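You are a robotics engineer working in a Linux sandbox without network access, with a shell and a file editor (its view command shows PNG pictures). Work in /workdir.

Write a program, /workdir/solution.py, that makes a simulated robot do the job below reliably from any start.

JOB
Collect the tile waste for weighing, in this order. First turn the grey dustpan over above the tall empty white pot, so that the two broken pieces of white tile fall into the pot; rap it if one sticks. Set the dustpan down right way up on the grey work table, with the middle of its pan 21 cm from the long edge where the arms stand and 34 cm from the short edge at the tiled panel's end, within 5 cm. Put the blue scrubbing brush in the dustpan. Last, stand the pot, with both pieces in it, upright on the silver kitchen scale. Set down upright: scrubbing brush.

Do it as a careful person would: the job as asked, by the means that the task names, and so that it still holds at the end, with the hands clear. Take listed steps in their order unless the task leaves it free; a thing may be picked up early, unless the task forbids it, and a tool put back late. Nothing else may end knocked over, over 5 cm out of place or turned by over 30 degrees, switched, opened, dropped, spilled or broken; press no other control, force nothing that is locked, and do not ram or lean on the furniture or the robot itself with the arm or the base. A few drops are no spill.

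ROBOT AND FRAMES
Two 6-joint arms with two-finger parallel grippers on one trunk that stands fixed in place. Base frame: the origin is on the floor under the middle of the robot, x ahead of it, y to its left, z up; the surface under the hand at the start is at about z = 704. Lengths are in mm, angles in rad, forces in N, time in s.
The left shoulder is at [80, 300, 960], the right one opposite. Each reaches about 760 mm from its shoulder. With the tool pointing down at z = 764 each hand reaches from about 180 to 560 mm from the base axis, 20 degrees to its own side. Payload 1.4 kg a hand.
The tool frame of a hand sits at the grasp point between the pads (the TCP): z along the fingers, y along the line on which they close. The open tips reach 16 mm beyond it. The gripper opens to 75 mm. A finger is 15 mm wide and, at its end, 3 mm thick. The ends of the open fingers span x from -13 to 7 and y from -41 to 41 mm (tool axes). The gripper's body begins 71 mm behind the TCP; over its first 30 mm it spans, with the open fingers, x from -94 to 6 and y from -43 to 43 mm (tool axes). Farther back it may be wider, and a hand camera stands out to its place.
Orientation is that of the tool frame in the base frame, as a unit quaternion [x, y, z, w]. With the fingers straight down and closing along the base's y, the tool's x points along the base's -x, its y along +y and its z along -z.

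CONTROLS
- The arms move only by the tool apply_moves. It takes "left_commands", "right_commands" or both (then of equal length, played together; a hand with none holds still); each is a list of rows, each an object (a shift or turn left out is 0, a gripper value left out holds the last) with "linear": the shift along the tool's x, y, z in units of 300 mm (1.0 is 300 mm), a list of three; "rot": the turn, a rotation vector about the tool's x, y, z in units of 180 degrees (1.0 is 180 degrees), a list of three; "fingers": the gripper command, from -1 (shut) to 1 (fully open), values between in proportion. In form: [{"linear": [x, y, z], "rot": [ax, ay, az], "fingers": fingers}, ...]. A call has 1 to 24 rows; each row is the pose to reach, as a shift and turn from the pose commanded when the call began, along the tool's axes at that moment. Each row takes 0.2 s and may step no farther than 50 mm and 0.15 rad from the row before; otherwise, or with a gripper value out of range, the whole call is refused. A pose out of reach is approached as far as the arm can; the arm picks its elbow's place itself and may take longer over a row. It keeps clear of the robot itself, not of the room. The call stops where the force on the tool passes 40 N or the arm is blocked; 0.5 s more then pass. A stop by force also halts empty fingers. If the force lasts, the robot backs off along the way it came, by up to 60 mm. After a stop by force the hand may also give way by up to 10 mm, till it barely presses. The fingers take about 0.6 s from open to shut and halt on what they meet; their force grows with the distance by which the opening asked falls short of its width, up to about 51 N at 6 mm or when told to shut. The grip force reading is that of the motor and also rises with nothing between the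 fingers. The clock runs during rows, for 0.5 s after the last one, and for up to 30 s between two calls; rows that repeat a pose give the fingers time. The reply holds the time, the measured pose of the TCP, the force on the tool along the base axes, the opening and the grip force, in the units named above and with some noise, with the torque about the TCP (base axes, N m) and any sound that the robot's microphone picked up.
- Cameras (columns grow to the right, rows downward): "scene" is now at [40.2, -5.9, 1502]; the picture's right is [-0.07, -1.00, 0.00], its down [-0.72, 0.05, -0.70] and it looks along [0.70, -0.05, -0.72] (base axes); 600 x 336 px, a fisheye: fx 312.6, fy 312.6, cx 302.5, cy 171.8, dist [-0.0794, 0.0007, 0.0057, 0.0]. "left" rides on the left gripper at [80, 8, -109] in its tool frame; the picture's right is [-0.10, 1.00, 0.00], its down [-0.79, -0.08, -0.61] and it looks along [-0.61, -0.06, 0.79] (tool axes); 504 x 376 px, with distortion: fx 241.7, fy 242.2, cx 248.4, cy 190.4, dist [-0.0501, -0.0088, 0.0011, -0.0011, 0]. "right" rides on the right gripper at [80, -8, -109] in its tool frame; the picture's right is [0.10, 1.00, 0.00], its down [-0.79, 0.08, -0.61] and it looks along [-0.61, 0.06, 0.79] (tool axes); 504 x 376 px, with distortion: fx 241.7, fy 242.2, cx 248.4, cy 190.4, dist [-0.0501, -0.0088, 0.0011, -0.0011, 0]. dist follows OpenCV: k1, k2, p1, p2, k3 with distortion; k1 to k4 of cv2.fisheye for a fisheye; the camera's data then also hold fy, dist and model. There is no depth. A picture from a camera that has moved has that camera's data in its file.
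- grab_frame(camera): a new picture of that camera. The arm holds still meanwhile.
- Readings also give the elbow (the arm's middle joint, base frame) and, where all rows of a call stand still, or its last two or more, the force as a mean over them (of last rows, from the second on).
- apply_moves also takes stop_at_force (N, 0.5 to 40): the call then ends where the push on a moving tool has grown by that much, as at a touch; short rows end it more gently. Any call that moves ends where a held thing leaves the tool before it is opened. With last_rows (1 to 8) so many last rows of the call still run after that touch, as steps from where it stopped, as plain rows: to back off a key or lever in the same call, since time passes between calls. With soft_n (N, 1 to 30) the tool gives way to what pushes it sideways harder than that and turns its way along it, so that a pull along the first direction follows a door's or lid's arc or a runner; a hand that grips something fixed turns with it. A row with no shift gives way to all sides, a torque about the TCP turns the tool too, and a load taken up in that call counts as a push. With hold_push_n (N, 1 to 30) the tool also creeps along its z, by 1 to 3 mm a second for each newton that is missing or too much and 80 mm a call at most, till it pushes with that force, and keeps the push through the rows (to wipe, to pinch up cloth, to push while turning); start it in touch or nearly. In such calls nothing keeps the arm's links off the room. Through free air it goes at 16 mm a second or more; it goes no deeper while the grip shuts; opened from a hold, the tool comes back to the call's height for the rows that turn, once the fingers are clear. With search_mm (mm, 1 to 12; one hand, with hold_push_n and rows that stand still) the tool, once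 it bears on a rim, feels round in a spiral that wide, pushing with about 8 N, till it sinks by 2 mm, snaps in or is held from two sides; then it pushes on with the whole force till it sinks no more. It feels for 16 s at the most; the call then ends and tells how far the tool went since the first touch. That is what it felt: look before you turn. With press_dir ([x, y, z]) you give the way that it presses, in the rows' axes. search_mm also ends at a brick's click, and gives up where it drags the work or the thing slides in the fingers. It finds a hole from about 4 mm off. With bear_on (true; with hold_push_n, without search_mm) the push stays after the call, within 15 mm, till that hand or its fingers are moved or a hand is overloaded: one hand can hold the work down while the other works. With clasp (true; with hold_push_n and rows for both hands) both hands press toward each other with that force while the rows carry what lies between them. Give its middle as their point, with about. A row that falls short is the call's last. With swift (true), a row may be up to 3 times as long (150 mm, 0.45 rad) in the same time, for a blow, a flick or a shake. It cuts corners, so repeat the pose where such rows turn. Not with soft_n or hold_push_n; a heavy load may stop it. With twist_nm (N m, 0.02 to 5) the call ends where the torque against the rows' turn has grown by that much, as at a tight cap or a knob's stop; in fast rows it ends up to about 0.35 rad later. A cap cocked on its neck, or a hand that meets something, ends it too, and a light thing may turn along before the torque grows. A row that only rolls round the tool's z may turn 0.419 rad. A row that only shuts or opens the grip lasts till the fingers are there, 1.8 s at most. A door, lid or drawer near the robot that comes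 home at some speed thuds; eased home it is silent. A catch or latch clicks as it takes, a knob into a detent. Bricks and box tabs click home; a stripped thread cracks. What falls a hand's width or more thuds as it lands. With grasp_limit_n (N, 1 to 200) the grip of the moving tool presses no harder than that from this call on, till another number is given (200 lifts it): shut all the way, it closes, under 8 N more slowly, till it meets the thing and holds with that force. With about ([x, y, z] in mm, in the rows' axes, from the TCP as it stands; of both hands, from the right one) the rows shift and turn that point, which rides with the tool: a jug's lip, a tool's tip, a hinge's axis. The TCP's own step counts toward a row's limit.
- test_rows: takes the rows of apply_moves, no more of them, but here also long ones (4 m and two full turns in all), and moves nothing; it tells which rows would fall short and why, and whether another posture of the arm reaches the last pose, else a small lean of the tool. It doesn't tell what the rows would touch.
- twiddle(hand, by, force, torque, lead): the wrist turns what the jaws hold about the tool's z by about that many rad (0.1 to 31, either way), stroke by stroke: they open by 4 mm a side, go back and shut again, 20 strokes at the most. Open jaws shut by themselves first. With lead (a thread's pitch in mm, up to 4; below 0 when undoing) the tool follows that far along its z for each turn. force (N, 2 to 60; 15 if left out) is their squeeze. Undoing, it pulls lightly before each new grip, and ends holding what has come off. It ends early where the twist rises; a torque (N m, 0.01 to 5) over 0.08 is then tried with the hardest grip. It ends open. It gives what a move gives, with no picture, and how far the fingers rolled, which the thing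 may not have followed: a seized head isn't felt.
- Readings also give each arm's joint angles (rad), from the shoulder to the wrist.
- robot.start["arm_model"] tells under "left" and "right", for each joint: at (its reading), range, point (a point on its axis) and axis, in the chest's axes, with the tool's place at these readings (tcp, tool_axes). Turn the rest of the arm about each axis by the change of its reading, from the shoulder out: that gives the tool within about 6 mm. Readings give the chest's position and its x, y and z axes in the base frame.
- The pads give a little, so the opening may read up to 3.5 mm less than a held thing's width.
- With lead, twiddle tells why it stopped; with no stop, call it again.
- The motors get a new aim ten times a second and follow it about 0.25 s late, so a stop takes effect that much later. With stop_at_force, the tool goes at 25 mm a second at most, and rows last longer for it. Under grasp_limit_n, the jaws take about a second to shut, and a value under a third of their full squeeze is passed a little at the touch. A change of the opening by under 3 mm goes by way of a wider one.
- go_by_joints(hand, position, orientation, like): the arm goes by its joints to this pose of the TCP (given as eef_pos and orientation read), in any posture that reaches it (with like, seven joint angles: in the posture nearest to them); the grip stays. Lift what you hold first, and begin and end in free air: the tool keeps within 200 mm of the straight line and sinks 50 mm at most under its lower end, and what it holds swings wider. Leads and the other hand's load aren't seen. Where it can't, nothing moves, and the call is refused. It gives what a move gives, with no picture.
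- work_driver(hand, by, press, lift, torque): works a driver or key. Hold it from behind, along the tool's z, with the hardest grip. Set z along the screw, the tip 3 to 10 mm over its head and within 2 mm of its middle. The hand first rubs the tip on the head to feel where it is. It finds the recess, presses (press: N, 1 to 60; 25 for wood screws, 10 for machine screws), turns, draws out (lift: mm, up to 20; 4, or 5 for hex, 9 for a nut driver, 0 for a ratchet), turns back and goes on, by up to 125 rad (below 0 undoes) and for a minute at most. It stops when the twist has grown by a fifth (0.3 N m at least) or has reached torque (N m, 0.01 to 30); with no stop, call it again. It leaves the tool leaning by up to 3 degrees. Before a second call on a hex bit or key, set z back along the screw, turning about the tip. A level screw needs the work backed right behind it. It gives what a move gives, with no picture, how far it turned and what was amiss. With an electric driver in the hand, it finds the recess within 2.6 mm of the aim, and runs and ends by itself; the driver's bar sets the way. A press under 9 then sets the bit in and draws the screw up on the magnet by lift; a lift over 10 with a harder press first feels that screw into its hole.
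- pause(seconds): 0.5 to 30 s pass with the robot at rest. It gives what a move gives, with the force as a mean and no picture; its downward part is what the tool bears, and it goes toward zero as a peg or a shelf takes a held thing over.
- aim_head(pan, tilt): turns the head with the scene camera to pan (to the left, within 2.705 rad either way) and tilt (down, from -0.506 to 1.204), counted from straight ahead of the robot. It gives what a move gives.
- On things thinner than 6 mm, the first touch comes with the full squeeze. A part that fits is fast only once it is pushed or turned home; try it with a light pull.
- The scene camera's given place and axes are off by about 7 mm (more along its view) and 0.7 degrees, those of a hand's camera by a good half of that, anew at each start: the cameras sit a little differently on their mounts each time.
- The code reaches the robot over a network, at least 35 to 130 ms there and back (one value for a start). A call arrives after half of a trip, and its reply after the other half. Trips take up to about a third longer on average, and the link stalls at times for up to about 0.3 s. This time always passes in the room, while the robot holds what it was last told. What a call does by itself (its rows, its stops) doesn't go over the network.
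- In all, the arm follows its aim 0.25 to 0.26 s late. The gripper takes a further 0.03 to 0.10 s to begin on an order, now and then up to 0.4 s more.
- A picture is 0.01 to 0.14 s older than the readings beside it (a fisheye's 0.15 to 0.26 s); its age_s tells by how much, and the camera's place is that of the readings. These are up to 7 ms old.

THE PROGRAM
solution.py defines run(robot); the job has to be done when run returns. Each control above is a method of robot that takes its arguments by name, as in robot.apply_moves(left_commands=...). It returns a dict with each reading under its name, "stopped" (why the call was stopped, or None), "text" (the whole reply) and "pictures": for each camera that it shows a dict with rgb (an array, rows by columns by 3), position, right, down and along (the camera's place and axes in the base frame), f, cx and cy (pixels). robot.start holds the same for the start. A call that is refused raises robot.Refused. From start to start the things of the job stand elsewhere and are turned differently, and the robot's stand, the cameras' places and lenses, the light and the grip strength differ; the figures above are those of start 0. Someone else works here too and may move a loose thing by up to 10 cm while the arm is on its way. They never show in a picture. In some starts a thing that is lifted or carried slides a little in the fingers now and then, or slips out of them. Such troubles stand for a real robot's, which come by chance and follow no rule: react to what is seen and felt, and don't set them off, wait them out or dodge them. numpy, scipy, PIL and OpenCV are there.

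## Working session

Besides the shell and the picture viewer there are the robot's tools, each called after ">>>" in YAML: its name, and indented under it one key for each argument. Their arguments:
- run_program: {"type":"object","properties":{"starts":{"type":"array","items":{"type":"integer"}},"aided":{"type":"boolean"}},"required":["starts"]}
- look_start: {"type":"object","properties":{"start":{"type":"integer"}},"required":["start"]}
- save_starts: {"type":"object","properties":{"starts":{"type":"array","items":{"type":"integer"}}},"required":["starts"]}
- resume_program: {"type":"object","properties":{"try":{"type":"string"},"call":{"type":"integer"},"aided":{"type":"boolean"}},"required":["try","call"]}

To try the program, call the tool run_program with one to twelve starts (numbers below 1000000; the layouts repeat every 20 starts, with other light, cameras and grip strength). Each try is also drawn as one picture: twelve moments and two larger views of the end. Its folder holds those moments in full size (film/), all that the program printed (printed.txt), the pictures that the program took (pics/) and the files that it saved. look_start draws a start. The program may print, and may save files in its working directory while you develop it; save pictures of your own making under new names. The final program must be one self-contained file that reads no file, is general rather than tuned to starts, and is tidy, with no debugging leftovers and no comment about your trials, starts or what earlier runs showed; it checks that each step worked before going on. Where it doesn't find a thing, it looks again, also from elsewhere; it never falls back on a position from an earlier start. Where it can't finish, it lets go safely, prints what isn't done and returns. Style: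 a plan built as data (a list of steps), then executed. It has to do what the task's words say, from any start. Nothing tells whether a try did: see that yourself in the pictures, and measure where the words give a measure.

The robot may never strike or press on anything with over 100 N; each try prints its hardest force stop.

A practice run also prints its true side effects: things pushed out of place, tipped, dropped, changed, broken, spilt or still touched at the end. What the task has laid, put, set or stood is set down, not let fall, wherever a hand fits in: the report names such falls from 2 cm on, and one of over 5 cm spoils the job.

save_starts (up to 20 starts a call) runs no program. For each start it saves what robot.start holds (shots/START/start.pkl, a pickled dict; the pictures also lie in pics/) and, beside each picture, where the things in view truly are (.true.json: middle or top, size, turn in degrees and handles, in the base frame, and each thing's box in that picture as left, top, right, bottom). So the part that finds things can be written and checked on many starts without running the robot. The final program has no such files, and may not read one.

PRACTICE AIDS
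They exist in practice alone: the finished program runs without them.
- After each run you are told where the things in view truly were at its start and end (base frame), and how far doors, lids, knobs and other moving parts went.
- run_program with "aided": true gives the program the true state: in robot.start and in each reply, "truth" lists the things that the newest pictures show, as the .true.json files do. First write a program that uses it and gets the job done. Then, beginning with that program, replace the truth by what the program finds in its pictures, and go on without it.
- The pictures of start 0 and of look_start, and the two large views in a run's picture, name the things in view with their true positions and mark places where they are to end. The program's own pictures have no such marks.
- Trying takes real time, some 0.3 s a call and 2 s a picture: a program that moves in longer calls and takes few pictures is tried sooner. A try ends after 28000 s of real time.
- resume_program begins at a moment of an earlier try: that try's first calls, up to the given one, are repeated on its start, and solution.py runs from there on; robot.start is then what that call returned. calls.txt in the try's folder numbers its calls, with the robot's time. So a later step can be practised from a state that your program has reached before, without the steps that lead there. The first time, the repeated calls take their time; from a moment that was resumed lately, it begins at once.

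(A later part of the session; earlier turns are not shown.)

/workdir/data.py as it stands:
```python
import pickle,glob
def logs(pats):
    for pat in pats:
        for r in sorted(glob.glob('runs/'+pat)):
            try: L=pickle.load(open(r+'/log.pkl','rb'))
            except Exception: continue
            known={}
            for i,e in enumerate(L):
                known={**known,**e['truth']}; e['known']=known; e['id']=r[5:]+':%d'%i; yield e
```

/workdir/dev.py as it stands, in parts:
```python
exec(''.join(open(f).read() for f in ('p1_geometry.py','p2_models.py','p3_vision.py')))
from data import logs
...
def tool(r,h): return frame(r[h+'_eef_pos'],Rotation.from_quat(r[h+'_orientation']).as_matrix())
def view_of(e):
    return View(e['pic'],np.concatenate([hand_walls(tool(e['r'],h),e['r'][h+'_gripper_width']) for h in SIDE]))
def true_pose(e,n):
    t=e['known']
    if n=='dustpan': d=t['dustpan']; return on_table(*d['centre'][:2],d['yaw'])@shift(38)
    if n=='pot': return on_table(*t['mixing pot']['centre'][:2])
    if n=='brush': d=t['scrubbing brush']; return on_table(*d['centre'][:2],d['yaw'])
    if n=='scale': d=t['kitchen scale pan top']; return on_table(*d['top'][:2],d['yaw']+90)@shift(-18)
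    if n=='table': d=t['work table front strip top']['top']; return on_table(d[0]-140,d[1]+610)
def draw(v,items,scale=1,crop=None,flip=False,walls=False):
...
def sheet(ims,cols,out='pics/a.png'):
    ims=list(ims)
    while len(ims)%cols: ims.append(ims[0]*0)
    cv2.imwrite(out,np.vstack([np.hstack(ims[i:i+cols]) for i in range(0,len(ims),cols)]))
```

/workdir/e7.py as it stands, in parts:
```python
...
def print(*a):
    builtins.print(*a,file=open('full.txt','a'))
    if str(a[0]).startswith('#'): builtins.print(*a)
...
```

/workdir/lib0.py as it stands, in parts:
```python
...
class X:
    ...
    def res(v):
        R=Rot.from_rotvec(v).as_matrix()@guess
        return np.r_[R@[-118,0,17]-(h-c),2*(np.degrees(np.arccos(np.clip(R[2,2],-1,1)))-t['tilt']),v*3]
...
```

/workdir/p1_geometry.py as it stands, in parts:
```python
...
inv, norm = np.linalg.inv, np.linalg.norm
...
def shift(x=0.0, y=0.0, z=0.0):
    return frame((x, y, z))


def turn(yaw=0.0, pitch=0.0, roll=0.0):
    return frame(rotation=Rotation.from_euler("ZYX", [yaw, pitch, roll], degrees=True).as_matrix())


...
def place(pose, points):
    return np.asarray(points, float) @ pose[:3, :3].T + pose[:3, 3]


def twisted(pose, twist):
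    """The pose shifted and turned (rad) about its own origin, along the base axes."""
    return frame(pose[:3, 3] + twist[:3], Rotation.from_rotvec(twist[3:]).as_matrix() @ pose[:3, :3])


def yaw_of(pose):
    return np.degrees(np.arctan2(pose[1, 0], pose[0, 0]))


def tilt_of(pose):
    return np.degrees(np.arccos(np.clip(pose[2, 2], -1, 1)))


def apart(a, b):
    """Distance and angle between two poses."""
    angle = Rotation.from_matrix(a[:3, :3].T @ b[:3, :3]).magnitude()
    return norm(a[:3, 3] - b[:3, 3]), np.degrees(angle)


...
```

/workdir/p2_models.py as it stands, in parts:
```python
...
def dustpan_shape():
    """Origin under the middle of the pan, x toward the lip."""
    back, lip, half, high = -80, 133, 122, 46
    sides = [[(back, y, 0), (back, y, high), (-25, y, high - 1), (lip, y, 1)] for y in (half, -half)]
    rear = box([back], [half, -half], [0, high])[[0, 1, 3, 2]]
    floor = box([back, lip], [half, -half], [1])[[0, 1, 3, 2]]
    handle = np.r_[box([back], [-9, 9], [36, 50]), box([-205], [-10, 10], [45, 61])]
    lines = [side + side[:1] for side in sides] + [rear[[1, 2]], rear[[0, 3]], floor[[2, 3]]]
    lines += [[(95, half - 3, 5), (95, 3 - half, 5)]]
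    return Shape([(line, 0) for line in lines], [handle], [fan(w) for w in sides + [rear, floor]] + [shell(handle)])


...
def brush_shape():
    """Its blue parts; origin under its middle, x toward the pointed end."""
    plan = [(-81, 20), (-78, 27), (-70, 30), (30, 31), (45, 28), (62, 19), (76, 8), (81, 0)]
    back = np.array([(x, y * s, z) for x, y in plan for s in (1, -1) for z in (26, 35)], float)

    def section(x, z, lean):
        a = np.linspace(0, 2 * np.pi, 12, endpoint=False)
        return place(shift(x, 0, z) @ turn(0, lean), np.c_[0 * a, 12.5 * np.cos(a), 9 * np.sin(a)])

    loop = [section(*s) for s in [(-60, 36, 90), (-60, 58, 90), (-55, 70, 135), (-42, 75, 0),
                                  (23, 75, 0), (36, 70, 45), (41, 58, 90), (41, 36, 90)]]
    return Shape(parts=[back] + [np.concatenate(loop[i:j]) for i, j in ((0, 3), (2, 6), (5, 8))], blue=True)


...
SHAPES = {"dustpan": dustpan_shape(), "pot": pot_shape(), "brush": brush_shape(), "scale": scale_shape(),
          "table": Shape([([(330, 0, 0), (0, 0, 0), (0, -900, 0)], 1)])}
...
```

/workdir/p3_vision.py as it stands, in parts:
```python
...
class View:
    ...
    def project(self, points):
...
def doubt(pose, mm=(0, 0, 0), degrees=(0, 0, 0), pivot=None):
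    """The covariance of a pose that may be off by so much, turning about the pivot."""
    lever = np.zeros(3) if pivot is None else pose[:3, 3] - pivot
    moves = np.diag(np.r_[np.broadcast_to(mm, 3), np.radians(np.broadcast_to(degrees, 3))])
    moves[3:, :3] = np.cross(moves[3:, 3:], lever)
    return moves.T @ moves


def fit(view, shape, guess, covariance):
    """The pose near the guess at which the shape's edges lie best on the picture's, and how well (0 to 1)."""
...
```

```bash
cd /workdir && cat > t2.py <<'EOF'
from dev import *
import sys
TAG={'dustpan':'dustpan','scrubbing brush':'brush','mixing pot':'pot'}
ims=[]; rng=np.random.default_rng(1)
for e in logs(['012_start2[1246]','013*']):
    tag=e.get('tag','').rsplit(' ',1)
    if tag[0] not in TAG: continue
    n=TAG[tag[0]]; v=view_of(e); tt=true_pose(e,n); H=tool(e['r'],e['cam']); res=[]
    for k in range(3):
        g=twisted(tt,np.r_[rng.normal(0,12,2),0,0,0,rng.normal(0,.04)*(n!='pot')]); t0=time.time()
        res.append(fit(v,SHAPES[n],g,doubt(g,(14,14,8),(0,0,4*(n!='pot')))+doubt(g,0,3,H[:3,3])))
    T,q=max(res,key=lambda r:r[1])
    if n=='pot':
        for i,(A,qq) in enumerate(res): res[i]=(A@turn(-yaw_of(A)),qq)
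        T=T@turn(-yaw_of(T))
    tcp=lambda A: place(inv(A),H[:3,3])
    print(e['id'],n,tag[1],'tcp err',tcp(T)-tcp(tt),'rot',np.degrees(Rotation.from_matrix(tt[:3,:3]@T[:3,:3].T).as_rotvec()),'q',np.round([100*r[1] for r in res]),'scatter %.0f'%max(norm(tcp(A)-tcp(T)) for A,_ in res))
    ims.append(draw(v,[(n,T,(0,0,255))],1,flip=True,walls=len(ims)<2))
print(time.time()-t0)
sheet([ims[i] for i in (0,2,4,1,3,5)],3)
EOF
python3 t2.py
```

```text
012_start21:1 dustpan hover tcp err [12.   5.1  8.6] rot [-2.   0.8  1.6] q [69. 74. 69.] scatter 14
012_start21:2 dustpan at tcp err [ 7.4 -1.3 -5. ] rot [-1.5  3.3  1. ] q [60. 57. 52.] scatter 4
012_start21:3 brush hover tcp err [  0.4 -15.3  -3. ] rot [-0.4  1.3  6.2] q [51. 51. 52.] scatter 14
012_start21:4 brush at tcp err [ 1.2  0.5 -1.5] rot [ 1.6 -0.9 -1. ] q [44. 43. 43.] scatter 3
012_start21:6 pot hover tcp err [ 6.3  9.5 -2.9] rot [-2.2 -0.5  0. ] q [74. 73. 73.] scatter 0
012_start21:7 pot at tcp err [ 6.3  8.7 -1.2] rot [-2.3 -0.3  0. ] q [55. 55. 55.] scatter 0
012_start22:1 dustpan hover tcp err [ 3.   9.  -1.3] rot [ 0.4 -0.3 -3.1] q [70. 70. 69.] scatter 0
012_start22:2 dustpan at tcp err [ 10.  -11.7  -9.7] rot [ 1.6  5.1 -2.9] q [59. 54. 62.] scatter 18
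012_start22:3 brush hover tcp err [ 4.6 -2.4 -1.6] rot [-0.1 -1.4  0.1] q [50. 51. 51.] scatter 4
012_start22:4 brush at tcp err [ 4.4  2.9 -1. ] rot [-1.9  0.9  0.2] q [45. 45. 46.] scatter 2
012_start22:6 pot hover tcp err [ 3.8  7.8 -1.8] rot [ 2.1 -2.5 -0. ] q [72. 72. 72.] scatter 1
012_start22:7 pot at tcp err [3.1 7.7 0.6] rot [ 1.8 -2.4 -0. ] q [55. 55. 55.] scatter 0
012_start24:1 dustpan hover tcp err [5.  2.3 2.6] rot [-2.4 -2.8  0.7] q [72. 74. 72.] scatter 5
012_start24:2 dustpan at tcp err [ 14.1 -16.1  -6.3] rot [-3.1  2.3 -1.4] q [59. 55. 61.] scatter 54
012_start24:3 brush hover tcp err [-19.5  -0.2  -4.8] rot [-0.5  0.5 -2.8] q [44. 46. 46.] scatter 5
012_start24:4 brush at tcp err [-10.6  -8.   -4.7] rot [-0.4 -1.3  5.4] q [43. 44. 37.] scatter 9
012_start24:6 pot hover tcp err [ 0.6  2.7 -2.8] rot [ 1.2 -1.3 -0. ] q [73. 73. 73.] scatter 1
012_start24:7 pot at tcp err [-0.3  3.2 -1.5] rot [ 1.2 -1.6 -0. ] q [63. 61. 62.] scatter 0
012_start26:1 dustpan hover tcp err [-0.5  3.3 -3.1] rot [-2.   2.2 -0.1] q [67. 68. 69.] scatter 0
012_start26:2 dustpan at tcp err [ 1.3  0.4 -2.9] rot [-1.8  1.6 -0.7] q [65. 59. 54.] scatter 15
012_start26:3 brush hover tcp err [-5.5  0.6 -0.9] rot [-1.1 -0.2  3.7] q [51. 50. 52.] scatter 10
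012_start26:4 brush at tcp err [-4.8 -3.6 -0.8] rot [-1.2  0.5  4.1] q [44. 42. 45.] scatter 23
012_start26:6 pot hover tcp err [-4.1 -0.  -1.2] rot [-1.4 -0.6  0. ] q [79. 80. 80.] scatter 0
012_start26:7 pot at tcp err [-4.6  0.5  1. ] rot [-1.5 -0.7  0. ] q [62. 62. 62.] scatter 0
013_start21:1 dustpan hover tcp err [-0.8  4.2  5.7] rot [-2.1 -1.4  1.7] q [70. 69. 68.] scatter 1
013_start21:2 dustpan at tcp err [ 3.7  1.4 -2.8] rot [2.3 3.5 5.7] q [66. 67. 55.] scatter 4
013_start21:3 brush hover tcp err [-1.9 -6.9 -3. ] rot [ 1.2 -1.4  6.2] q [52. 50. 50.] scatter 8
013_start21:4 brush at tcp err [-10.9  -3.6   7. ] rot [ 0.8 -2.3  5.6] q [48. 47. 43.] scatter 15
013_start21:6 pot hover tcp err [ 6.5  9.2 -2.3] rot [-2.2 -0.2  0. ] q [69. 69. 69.] scatter 0
013_start21:7 pot at tcp err [ 5.9  9.6 -0.7] rot [-2.3 -0.4  0. ] q [62. 63. 63.] scatter 0
013_start27:1 dustpan hover tcp err [ 5.7  6.5 -7. ] rot [-0.   3.   1.1] q [70. 60. 68.] scatter 35
013_start27:2 dustpan at tcp err [ 9.9  2.9 -6.7] rot [0.1 3.  1.2] q [71. 71. 60.] scatter 17
013_start27:3 brush hover tcp err [2.3 1.8 4.5] rot [-0.1 -2.6  4. ] q [45. 45. 44.] scatter 16
013_start27:4 brush at tcp err [-1.2  8.6 13.2] rot [  5.2 -10.7   0.8] q [49. 56. 57.] scatter 13
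013_start27:6 pot hover tcp err [ 1.7  3.1 -4.7] rot [-1.  -0.4  0. ] q [68. 67. 68.] scatter 0
013_start27:7 pot at tcp err [ 2.   1.8 -2.2] rot [-1.1 -0.5  0. ] q [62. 61. 61.] scatter 0
013_start3:1 dustpan hover tcp err [ 0.8  6.9 -4.1] rot [-3.3  3.7  2.8] q [66. 67. 66.] scatter 1
013_start3:2 dustpan at tcp err [ 4.4  3.9 -5.5] rot [-2.6  2.5  2.7] q [60. 64. 67.] scatter 89
013_start3:3 brush hover tcp err [-0.1 -7.1  4.2] rot [-2.2  2.1  1.3] q [51. 51. 50.] scatter 10
013_start3:4 brush at tcp err [ 2.7 -4.7  5.5] rot [-0.9  4.8  1.5] q [42. 43. 46.] scatter 6
013_start3:6 pot hover tcp err [-8.9  1.1  0.2] rot [-1.   2.7 -0. ] q [66. 67. 67.] scatter 0
013_start3:7 pot at tcp err [-8.2 -0.3  1.8] rot [-0.8  2.9 -0. ] q [60. 61. 60.] scatter 0
013_start5:1 dustpan hover tcp err [1.7 7.1 5.5] rot [-0.7 -4.2 -0.9] q [65. 66. 67.] scatter 5
013_start5:2 dustpan at tcp err [ 10.  -13.7  -2.7] rot [-1.1  1.8 -2.1] q [62. 60. 62.] scatter 1
013_start5:3 brush hover tcp err [-1.8 -3.   7.3] rot [-0.6 -2.6  1.9] q [52. 47. 51.] scatter 10
013_start5:4 brush at tcp err [ 7.4  2.8 -0.2] rot [-1.  -0.3 -3.3] q [37. 39. 39.] scatter 2
013_start5:6 pot hover tcp err [ 5.8  2.3 -2.6] rot [ 1.3 -0.6 -0. ] q [69. 69. 69.] scatter 0
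013_start5:7 pot at tcp err [ 5.9  2.  -0.6] rot [ 1.1 -0.6 -0. ] q [61. 62. 62.] scatter 0
0.663276195526123
```

View /workdir/pics/a.png

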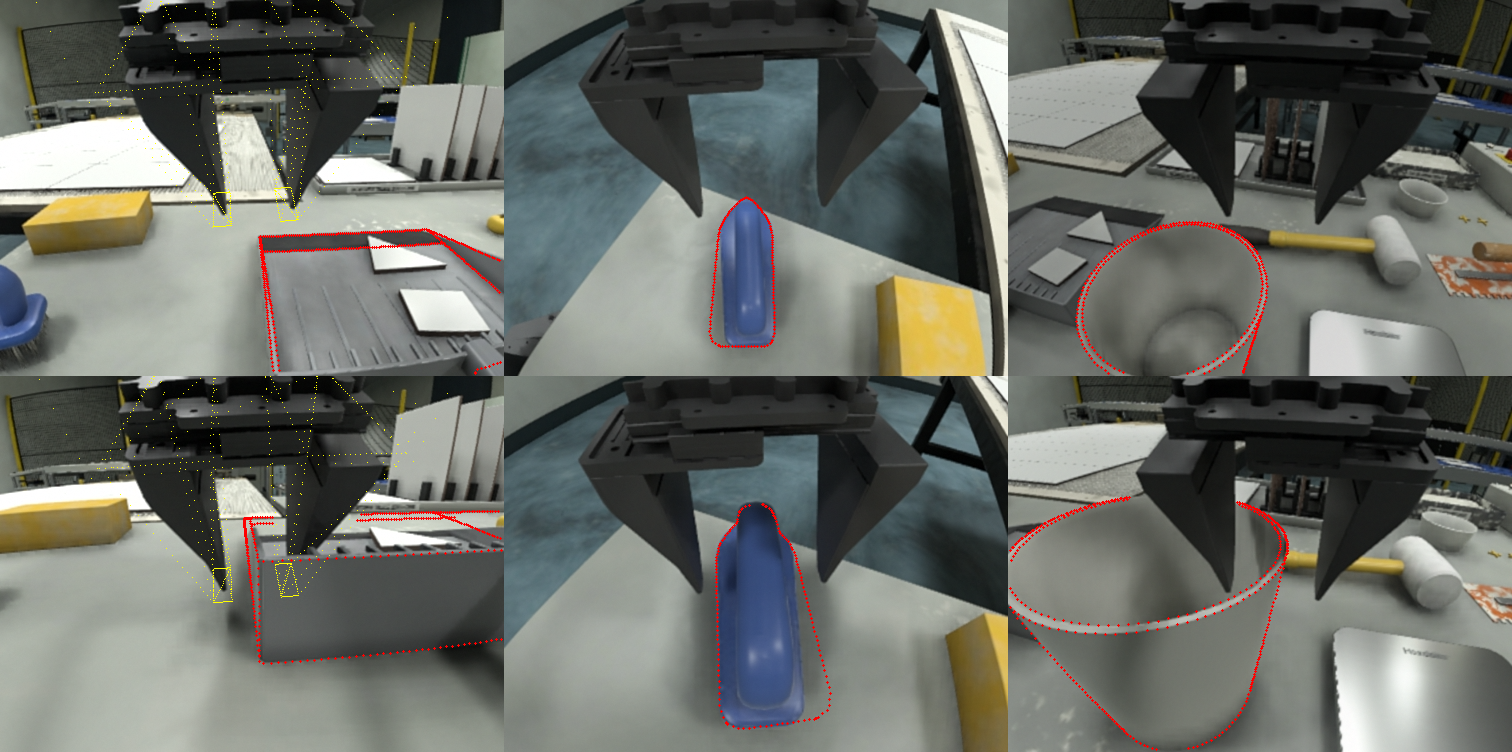

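```bash
cd /workdir && cat > t3.py <<'EOF'
from dev import *
from scipy.optimize import least_squares
from scipy.sparse import lil_matrix
def parts(s):
    w=s[:7]; zl,zh,xr,xf,hw,ht,rc,zt,lean=s[7:]
    plan=list(zip((-81.5,-78,-70,20,40,60,75),w))+[(81.5,0.5)]
    back=np.array([(x,y*k,z) for x,y in plan for k in(1,-1) for z in(zl,zh)],float)
    a=np.linspace(0,2*np.pi,12,endpoint=False)
    sec=lambda x,z,l: place(shift(x,0,z)@turn(0,l),np.c_[0*a,hw*np.cos(a),ht*np.sin(a)])
    k=.293*rc
    L=[sec(*q) for q in[(xr-lean,zh,90),(xr,zt-rc,90),(xr+k,zt-k,135),(xr+rc,zt,0),(xf-rc,zt,0),(xf-k,zt-k,45),(xf,zt-rc,90),(xf+lean,zh,90)]]
    return [back]+[np.concatenate(L[i:j]) for i,j in((0,3),(2,6),(5,8))]
s0=np.array([15,21,24,31,29,20,8, 26,35,-60,41,12.5,9,17,75,0.])
D=[]
for e in logs(['009*','012*','013*']):
    if e['cam']!='left' or e.get('tag') not in('pan_hover','pan_pre','brush_hover','brush_pre','brush_at','pan_placed','dustpan hover','scrubbing brush hover','scrubbing brush at'): continue
    if 'scrubbing brush' not in e['truth']: continue
    v=view_of(e); b=v.blueness[...,0]; m=(b>18).astype('u1'); n,lab,st,_=cv2.connectedComponentsWithStats(m)
    if n<2: continue
    i=1+st[1:,4].argmax(); x,y,w,h,a=st[i]
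    if x<3 or y<3 or x+w>501 or y+h>373 or a<1500: continue
    rgb=v.rgb; lin=rgb[...,2]-np.maximum(rgb[...,0],rgb[...,1]); lvl=np.median(lin[lab==i])
    m=cv2.resize(cv2.GaussianBlur(lin,(0,0),.6)*cv2.dilate((lab==i).astype('u1'),np.ones((7,7))),None,fx=3,fy=3,interpolation=cv2.INTER_LINEAR)>0.35*lvl
    C=np.concatenate([c[:,0] for c in cv2.findContours(m.astype('u1'),cv2.RETR_LIST,cv2.CHAIN_APPROX_NONE)[0] if len(c)>60]); C=(C[::len(C)//70]+.5)/3-.5
    D.append((v,C,true_pose(e,'brush'),tool(e['r'],'left')))
D=D[::max(1,len(D)//28)]; print(len(D))
def res1(P,d,x):
    v,C,tt,H=d; T=tt.copy(); T=twisted(H,x*np.r_[5,5,3,.04,.04,.04])@inv(H)@tt
    dist=np.min([(C@h.equations[:,:2].T+h.equations[:,2]).max(1) for h in[ConvexHull(v.project(place(T,p))) for p in P]],0)
    return np.r_[dist*.6,x*1.5]
X=[least_squares(lambda x:res1(parts(s0),d,x),np.zeros(6),loss='soft_l1').x for d in D]
def res(x):
    P=parts(x[:16]); return np.concatenate([res1(P,d,x[16+6*i:22+6*i]) for i,d in enumerate(D)]+[(x[:16]-s0)*.1])
x0=np.r_[s0,np.ravel(X)]; S=lil_matrix((len(res(x0)),len(x0))); S[:,:16]=1; k=0
for i,d in enumerate(D): S[k:k+len(d[1])+6,16+6*i:22+6*i]=1; k+=len(d[1])+6
r=least_squares(res,x0,jac_sparsity=S,loss='cauchy',max_nfev=40,x_scale='jac'); print(r.x[:16],np.median(np.abs(r.fun))/.6); print(r.x[16:].reshape(-1,6).mean(0),r.x[16:].reshape(-1,6).std(0))
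EOF
python3 t3.py
```

```text
31
[ 13.8  21.   23.9  29.8  30.6  21.8   7.   26.   34.3 -65.4  45.6  11.4   8.4  14.3  74.1   2.3] 0.3365217530223674
[-0.   0.3 -0.6  0.7  0.3 -0.7] [0.7 1.2 1.  0.8 1.3 1.4]
```

```bash
cd /workdir && python3 - <<'EOF'
s=open('p2_models.py').read()
s=s.replace("[(-81, 20), (-78, 27), (-70, 30), (30, 31), (45, 28), (62, 19), (76, 8), (81, 0)]","[(-81.5, 14), (-78, 21), (-70, 24), (20, 30), (40, 31), (60, 22), (75, 7.5), (81.5, 1)]").replace("for z in (26, 35)","for z in (26, 34.5)")
s=s.replace("12.5 * np.cos(a), 9 * np.sin(a)","11.8 * np.cos(a), 8.6 * np.sin(a)")
s=s.replace("""[(-60, 36, 90), (-60, 58, 90), (-55, 70, 135), (-42, 75, 0),
                                  (23, 75, 0), (36, 70, 45), (41, 58, 90), (41, 36, 90)]""","""[(-68, 34, 90), (-65.5, 60, 90), (-61, 70, 135), (-51, 74.5, 0),
                                  (31, 74.5, 0), (41, 70, 45), (45.5, 60, 90), (48, 34, 90)]""")
open('p2_models.py','w').write(s)
EOF
cat > t4.py <<'EOF'
from dev import *
ims=[]; rng=np.random.default_rng(1)
for e in logs(['009*']):
    if e.get('tag') not in('pan_hover','pan_pre'): continue
    n='dustpan'; v=view_of(e); tt=true_pose(e,n); H=tool(e['r'],e['cam']); res=[]
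    for k in range(3):
        g=twisted(tt,np.r_[rng.normal(0,12,2),0,0,0,rng.normal(0,.02)])
        res.append(fit(v,SHAPES[n],g,doubt(g,(14,14,8),(0,0,3))+doubt(g,0,3,H[:3,3])))
    T,q=max(res,key=lambda r:r[1]); tcp=lambda A: place(inv(A),H[:3,3])
    print(e['id'],e['tag'],'tcp err',tcp(T)-tcp(tt),'rot',np.degrees(Rotation.from_matrix(tt[:3,:3]@T[:3,:3].T).as_rotvec()),'q',np.round([100*r[1] for r in res]),'scatter %.0f'%max(norm(tcp(A)-tcp(T)) for A,_ in res))
    ims.append(draw(v,[(n,T,(0,0,255))],2,(70,0,450,230),flip=True))
sheet(ims[:4],2)
EOF
python3 t4.py
```

```text
009_start1:1 pan_hover tcp err [-1.1  2.6  6.2] rot [-1.7 -1.7  2.4] q [78. 79. 80.] scatter 1
009_start1:2 pan_pre tcp err [-1.7  4.   6.5] rot [-2.8 -1.6  1.6] q [75. 75. 75.] scatter 0
009_start13:1 pan_hover tcp err [-5.5 -0.9  6.9] rot [ 1.5 -1.8 -5.3] q [80. 79. 79.] scatter 1
009_start13:2 pan_pre tcp err [-7.   0.5  4.2] rot [ 4.  -1.9 -3.9] q [74. 74. 76.] scatter 0
009_start14:1 pan_hover tcp err [-4.1  1.1  6.8] rot [-2.8  1.8 -2.4] q [78. 77. 78.] scatter 1
009_start14:2 pan_pre tcp err [-4.7  0.9 -3.4] rot [-0.4  1.5 -3.4] q [74. 74. 74.] scatter 1
009_start19:1 pan_hover tcp err [-4.2 -7.9  7.9] rot [-2.7 -2.2  3.1] q [79. 78. 78.] scatter 1
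009_start19:2 pan_pre tcp err [-6.6 -5.1  8.1] rot [-4.3 -1.9  1.4] q [74. 75. 75.] scatter 1
009_start2:1 pan_hover tcp err [ 0.3 -0.3  4.2] rot [ 0.5 -0.4 -3.3] q [79. 79. 78.] scatter 2
009_start2:2 pan_pre tcp err [ 2.1  0.8 -0.8] rot [ 2.5 -0.8 -3. ] q [73. 74. 73.] scatter 1
009_start3:1 pan_hover tcp err [1.7 6.1 1.6] rot [-0.8  3.8  3.6] q [76. 77. 77.] scatter 2
009_start3:2 pan_pre tcp err [ 3.5  7.5 -9.9] rot [-1.5  3.5  1.8] q [72. 72. 71.] scatter 0
009_start5:1 pan_hover tcp err [-0.2 -3.5  5. ] rot [-1.2 -3.9 -0.8] q [78. 78. 78.] scatter 1
009_start5:2 pan_pre tcp err [-0.8 -1.1  9.6] rot [-0.9 -4.1 -1.4] q [74. 73. 73.] scatter 0
009_start8:1 pan_hover tcp err [-0.3  8.3 -1.7] rot [0.6 1.4 0.5] q [77. 78. 79.] scatter 1
009_start8:2 pan_pre tcp err [ 2.5  9.  -6.1] rot [0.8 0.8 0.5] q [73. 75. 74.] scatter 1
```

View /workdir/pics/a.png

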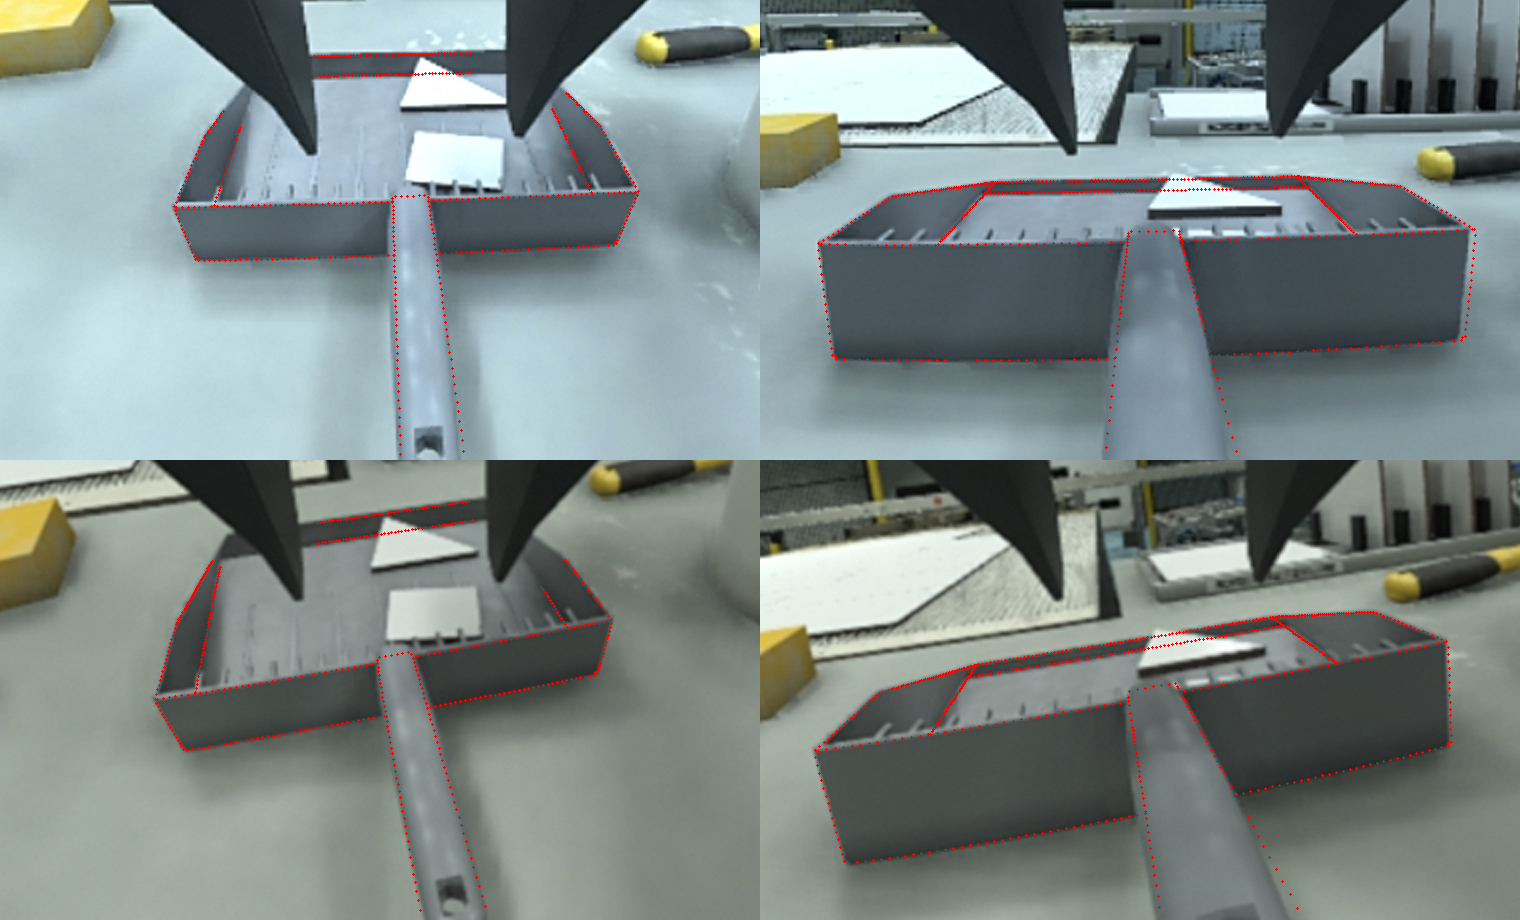

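```bash
cd /workdir && sed -i 's/box(\[back\], \[-9, 9\], \[36, 50\]), box(\[-205\], \[-10, 10\], \[45, 61\])/box([back], [-10, 10], [37, 50]), box([-205], [-10, 10], [46, 60])/' p2_models.py && cat >> dev.py <<'EOF'
from scipy.optimize import least_squares
def pan6(t,guess):
    d=t['dustpan']; c=np.array(d['centre']); h=np.array(d['handles'][0]); top=t.get('dustpan top')
    def res(x):
        T=twisted(guess,x*[1,1,1,.01,.01,.01])
        r=[place(T,(-38,0,32))-c,place(T,(-156,0,49))-h,[2*(tilt_of(T)-d['tilt'])],x[3:]*.02]
        if top: r.append(place(T,(0,0,5))-top['top'])
        return np.concatenate(r)
    return twisted(guess,least_squares(res,np.full(6,.01)).x*[1,1,1,.01,.01,.01])
DOWN=turn(0,180)
EOF
cat > t5.py <<'EOF'
from dev import *
ims=[]
for e in logs(['009*','008*']):
    if e['cam']!='scene': continue
    if e.get('tag')=='survey':
        v=view_of(e); zs=[]
        for n in('dustpan','scale','pot'):
            g=true_pose(e,n); T,q=fit(v,SHAPES[n],g,doubt(g,(12,12,12),(.6,.6,2))); zs.append(T[2,3]-704)
        dz=zs[0]; print(e['id'],'levels',np.array(zs))
    if e.get('tag') not in('spour1','spour2') or e['r']['left_gripper_width']<5: continue
    v=view_of(e); v.eye[2]-=dz; H=tool(e['r'],'left'); g=H@inv(shift(-105,0,51)@turn(0,-45)@DOWN); tt=pan6(e['truth'],g)
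    T,q=fit(v,SHAPES['dustpan'],g,doubt(g,(13,13,8),4,H[:3,3]))
    pt=true_pose(e,'pot'); P,qp=fit(v,SHAPES['pot'],pt,doubt(pt,(12,12,1),(.5,.5,0)))
    c=(133,-122,0); rim=(0,0,130)
    print('   ',e['tag'],'q %.2f %.2f'%(q,qp),'reading err',place(g,c)-place(tt,c),'rel err',place(T,c)-place(P,rim)-place(tt,c)+place(pt,rim),'ang %.1f'%apart(T,tt)[1])
    ims.append(draw(v,[('dustpan',T,(0,0,255)),('pot',P,(0,255,0))],2.5,(200,70,400,240)))
sheet(ims[:6],3)
EOF
python3 t5.py
```

```text
009_start1:0 levels [ -8.3 -18.8   7.1]
    spour1 q 0.72 0.47 reading err [-3.9 -2.1  7. ] rel err [ 6.2  3.3 -5.2] ang 1.3
    spour2 q 0.78 0.45 reading err [-7.4 -3.7 -0.5] rel err [ 2.5  5.5 -3.6] ang 1.8
009_start13:0 levels [ 5.8  3.  21.5]
    spour1 q 0.71 0.46 reading err [-6.4 -9.8 35.6] rel err [-4.8  3.4  6.6] ang 1.8
    spour2 q 0.70 0.50 reading err [-16.5 -22.   20.8] rel err [0.6 4.1 6.7] ang 2.0
009_start14:0 levels [ 9.7 -2.3 15.9]
    spour1 q 0.75 0.44 reading err [16.1  4.8 21.7] rel err [-1.1 -1.2 -0.7] ang 1.1
    spour2 q 0.69 0.45 reading err [10.  -3.8 30.3] rel err [-4.4  3.3  0.2] ang 2.0
009_start19:0 levels [-18.5 -23.   -0.6]
    spour1 q 0.77 0.51 reading err [-5.5  2.  -1.2] rel err [-0.7  4.3  2.7] ang 2.7
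    spour2 q 0.76 0.56 reading err [-5.7 -2.1  2.9] rel err [-3.6  1.9  4.2] ang 0.6
009_start2:0 levels [-10.2 -21.7   3.5]
    spour1 q 0.77 0.47 reading err [10.2 -1.6 17.7] rel err [ 0.9 -0.  -2.6] ang 0.8
    spour2 q 0.72 0.48 reading err [ 4.9 -8.9 19.1] rel err [ 1.7  1.6 -1.6] ang 1.2
009_start3:0 levels [-3.8 -6.  18.5]
    spour1 q 0.76 0.42 reading err [11.1 -6.5 -1.9] rel err [-6.7  8.7  5.8] ang 1.3
    spour2 q 0.75 0.42 reading err [13.   7.8 14.9] rel err [-6.5 11.9  4.3] ang 0.8
009_start5:0 levels [ -5.6 -17.    7. ]
009_start8:0 levels [ 3.8  8.2 20.6]
    spour1 q 0.69 0.44 reading err [-12.8 -34.7  70.7] rel err [-17.3   6.8  22.8] ang 7.8
    spour2 q 0.71 0.41 reading err [-33.9 -50.7  42.4] rel err [-1.9  3.9  8.8] ang 1.3
008_start0:0 levels [-17.7 -18.7   7.6]
```

View /workdir/pics/a.png

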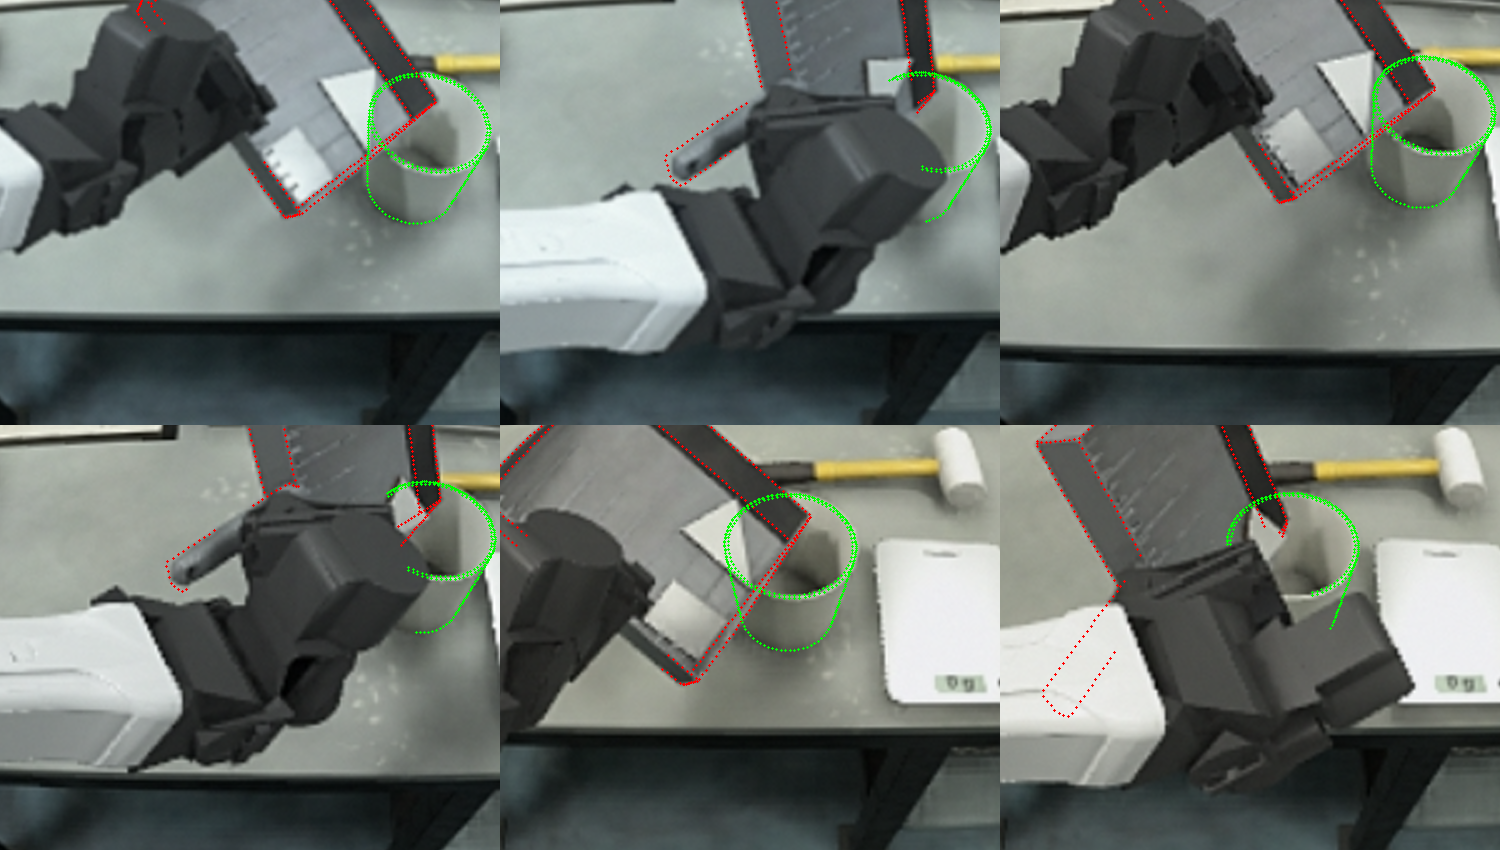

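```bash
cd /workdir && ls && wc -l p*.py dev.py lib0.py ik2.py && cat p1_geometry.py
```

```text
all_truth.txt
ba1.py
cam.py
data.py
dev.py
e.py
e2.py
e3.py
e4.py
e5.py
e6.py
e7.py
ik2.py
kin.py
lib0.py
mont.py
p1_geometry.py
p2_models.py
p3_vision.py
pics
runs
s2.py
s3.py
s4.py
s5.py
s6.py
s7.py
s8.py
s9.py
shots
solution.py
start0
t1.py
t2.py
t3.py
t4.py
t5.py
tru.py
   97 p1_geometry.py
   92 p2_models.py
  153 p3_vision.py
   40 dev.py
   75 lib0.py
   20 ik2.py
  477 total
import cv2
import numpy as np
from scipy.spatial import ConvexHull
from scipy.spatial.transform import Rotation

# ---------------------------------------------------------------- frames (mm, degrees)

TABLE_Z = 704.0
SIDE = {"left": 1, "right": -1}
inv, norm = np.linalg.inv, np.linalg.norm


def frame(position=(0, 0, 0), rotation=np.eye(3)):
    pose = np.eye(4)
    pose[:3, :3], pose[:3, 3] = rotation, position
    return pose


def shift(x=0.0, y=0.0, z=0.0):
    return frame((x, y, z))


def turn(yaw=0.0, pitch=0.0, roll=0.0):
    return frame(rotation=Rotation.from_euler("ZYX", [yaw, pitch, roll], degrees=True).as_matrix())


def on_table(x, y, yaw=0.0):
    return shift(x, y, TABLE_Z) @ turn(yaw)


def place(pose, points):
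    return np.asarray(points, float) @ pose[:3, :3].T + pose[:3, 3]


def twisted(pose, twist):
    """The pose shifted and turned (rad) about its own origin, along the base axes."""
    return frame(pose[:3, 3] + twist[:3], Rotation.from_rotvec(twist[3:]).as_matrix() @ pose[:3, :3])


def yaw_of(pose):
    return np.degrees(np.arctan2(pose[1, 0], pose[0, 0]))


def tilt_of(pose):
    return np.degrees(np.arccos(np.clip(pose[2, 2], -1, 1)))


def apart(a, b):
    """Distance and angle between two poses."""
    angle = Rotation.from_matrix(a[:3, :3].T @ b[:3, :3]).magnitude()
    return norm(a[:3, 3] - b[:3, 3]), np.degrees(angle)


def unit(vectors):
    return vectors / (norm(vectors, axis=-1, keepdims=True) + 1e-9)


def box(xs, ys, zs):
    return np.array([(x, y, z) for x in xs for y in ys for z in zs], float)


def ring(radius, z, count=36):
    a = np.linspace(0, 2 * np.pi, count + 1)
    return np.c_[radius * np.cos(a), radius * np.sin(a), np.full(count + 1, z)]


def shell(points):
    """The triangles of the convex hull."""
    return points[ConvexHull(points).simplices]


def fan(polygon):
    return np.array([(polygon[0], a, b) for a, b in zip(polygon[1:], polygon[2:])], float)


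def along(polyline, step):
    """Evenly spaced points on a polyline, and its direction at each."""
    polyline = np.asarray(polyline, float)
    legs = np.diff(polyline, axis=0)
    ends = np.cumsum(norm(legs, axis=1))
    count = max(1, round(ends[-1] / step))
    at = (np.arange(count) + 0.5) * ends[-1] / count
    leg = np.searchsorted(ends, at)
    tangents = unit(legs[leg])
    return polyline[leg + 1] - tangents * (ends[leg] - at)[:, None], tangents


def hidden(eye, points, triangles, slack=4.0):
    """Which points lie behind one of the triangles, seen from the eye."""
    if not len(triangles):
        return np.zeros(len(points), bool)
    a, b, c = np.moveaxis(triangles - eye, 1, 0)
    rays = points - eye
    weights = np.stack([rays @ np.cross(b, c).T, rays @ np.cross(c, a).T, rays @ np.cross(a, b).T])
    weights /= np.einsum("ij,ij->i", a, np.cross(b, c)) + 1e-9
    beyond = weights.sum(0) > 1 + slack / norm(rays, axis=1)[:, None]
    return ((weights >= 0).all(0) & beyond).any(1)
```

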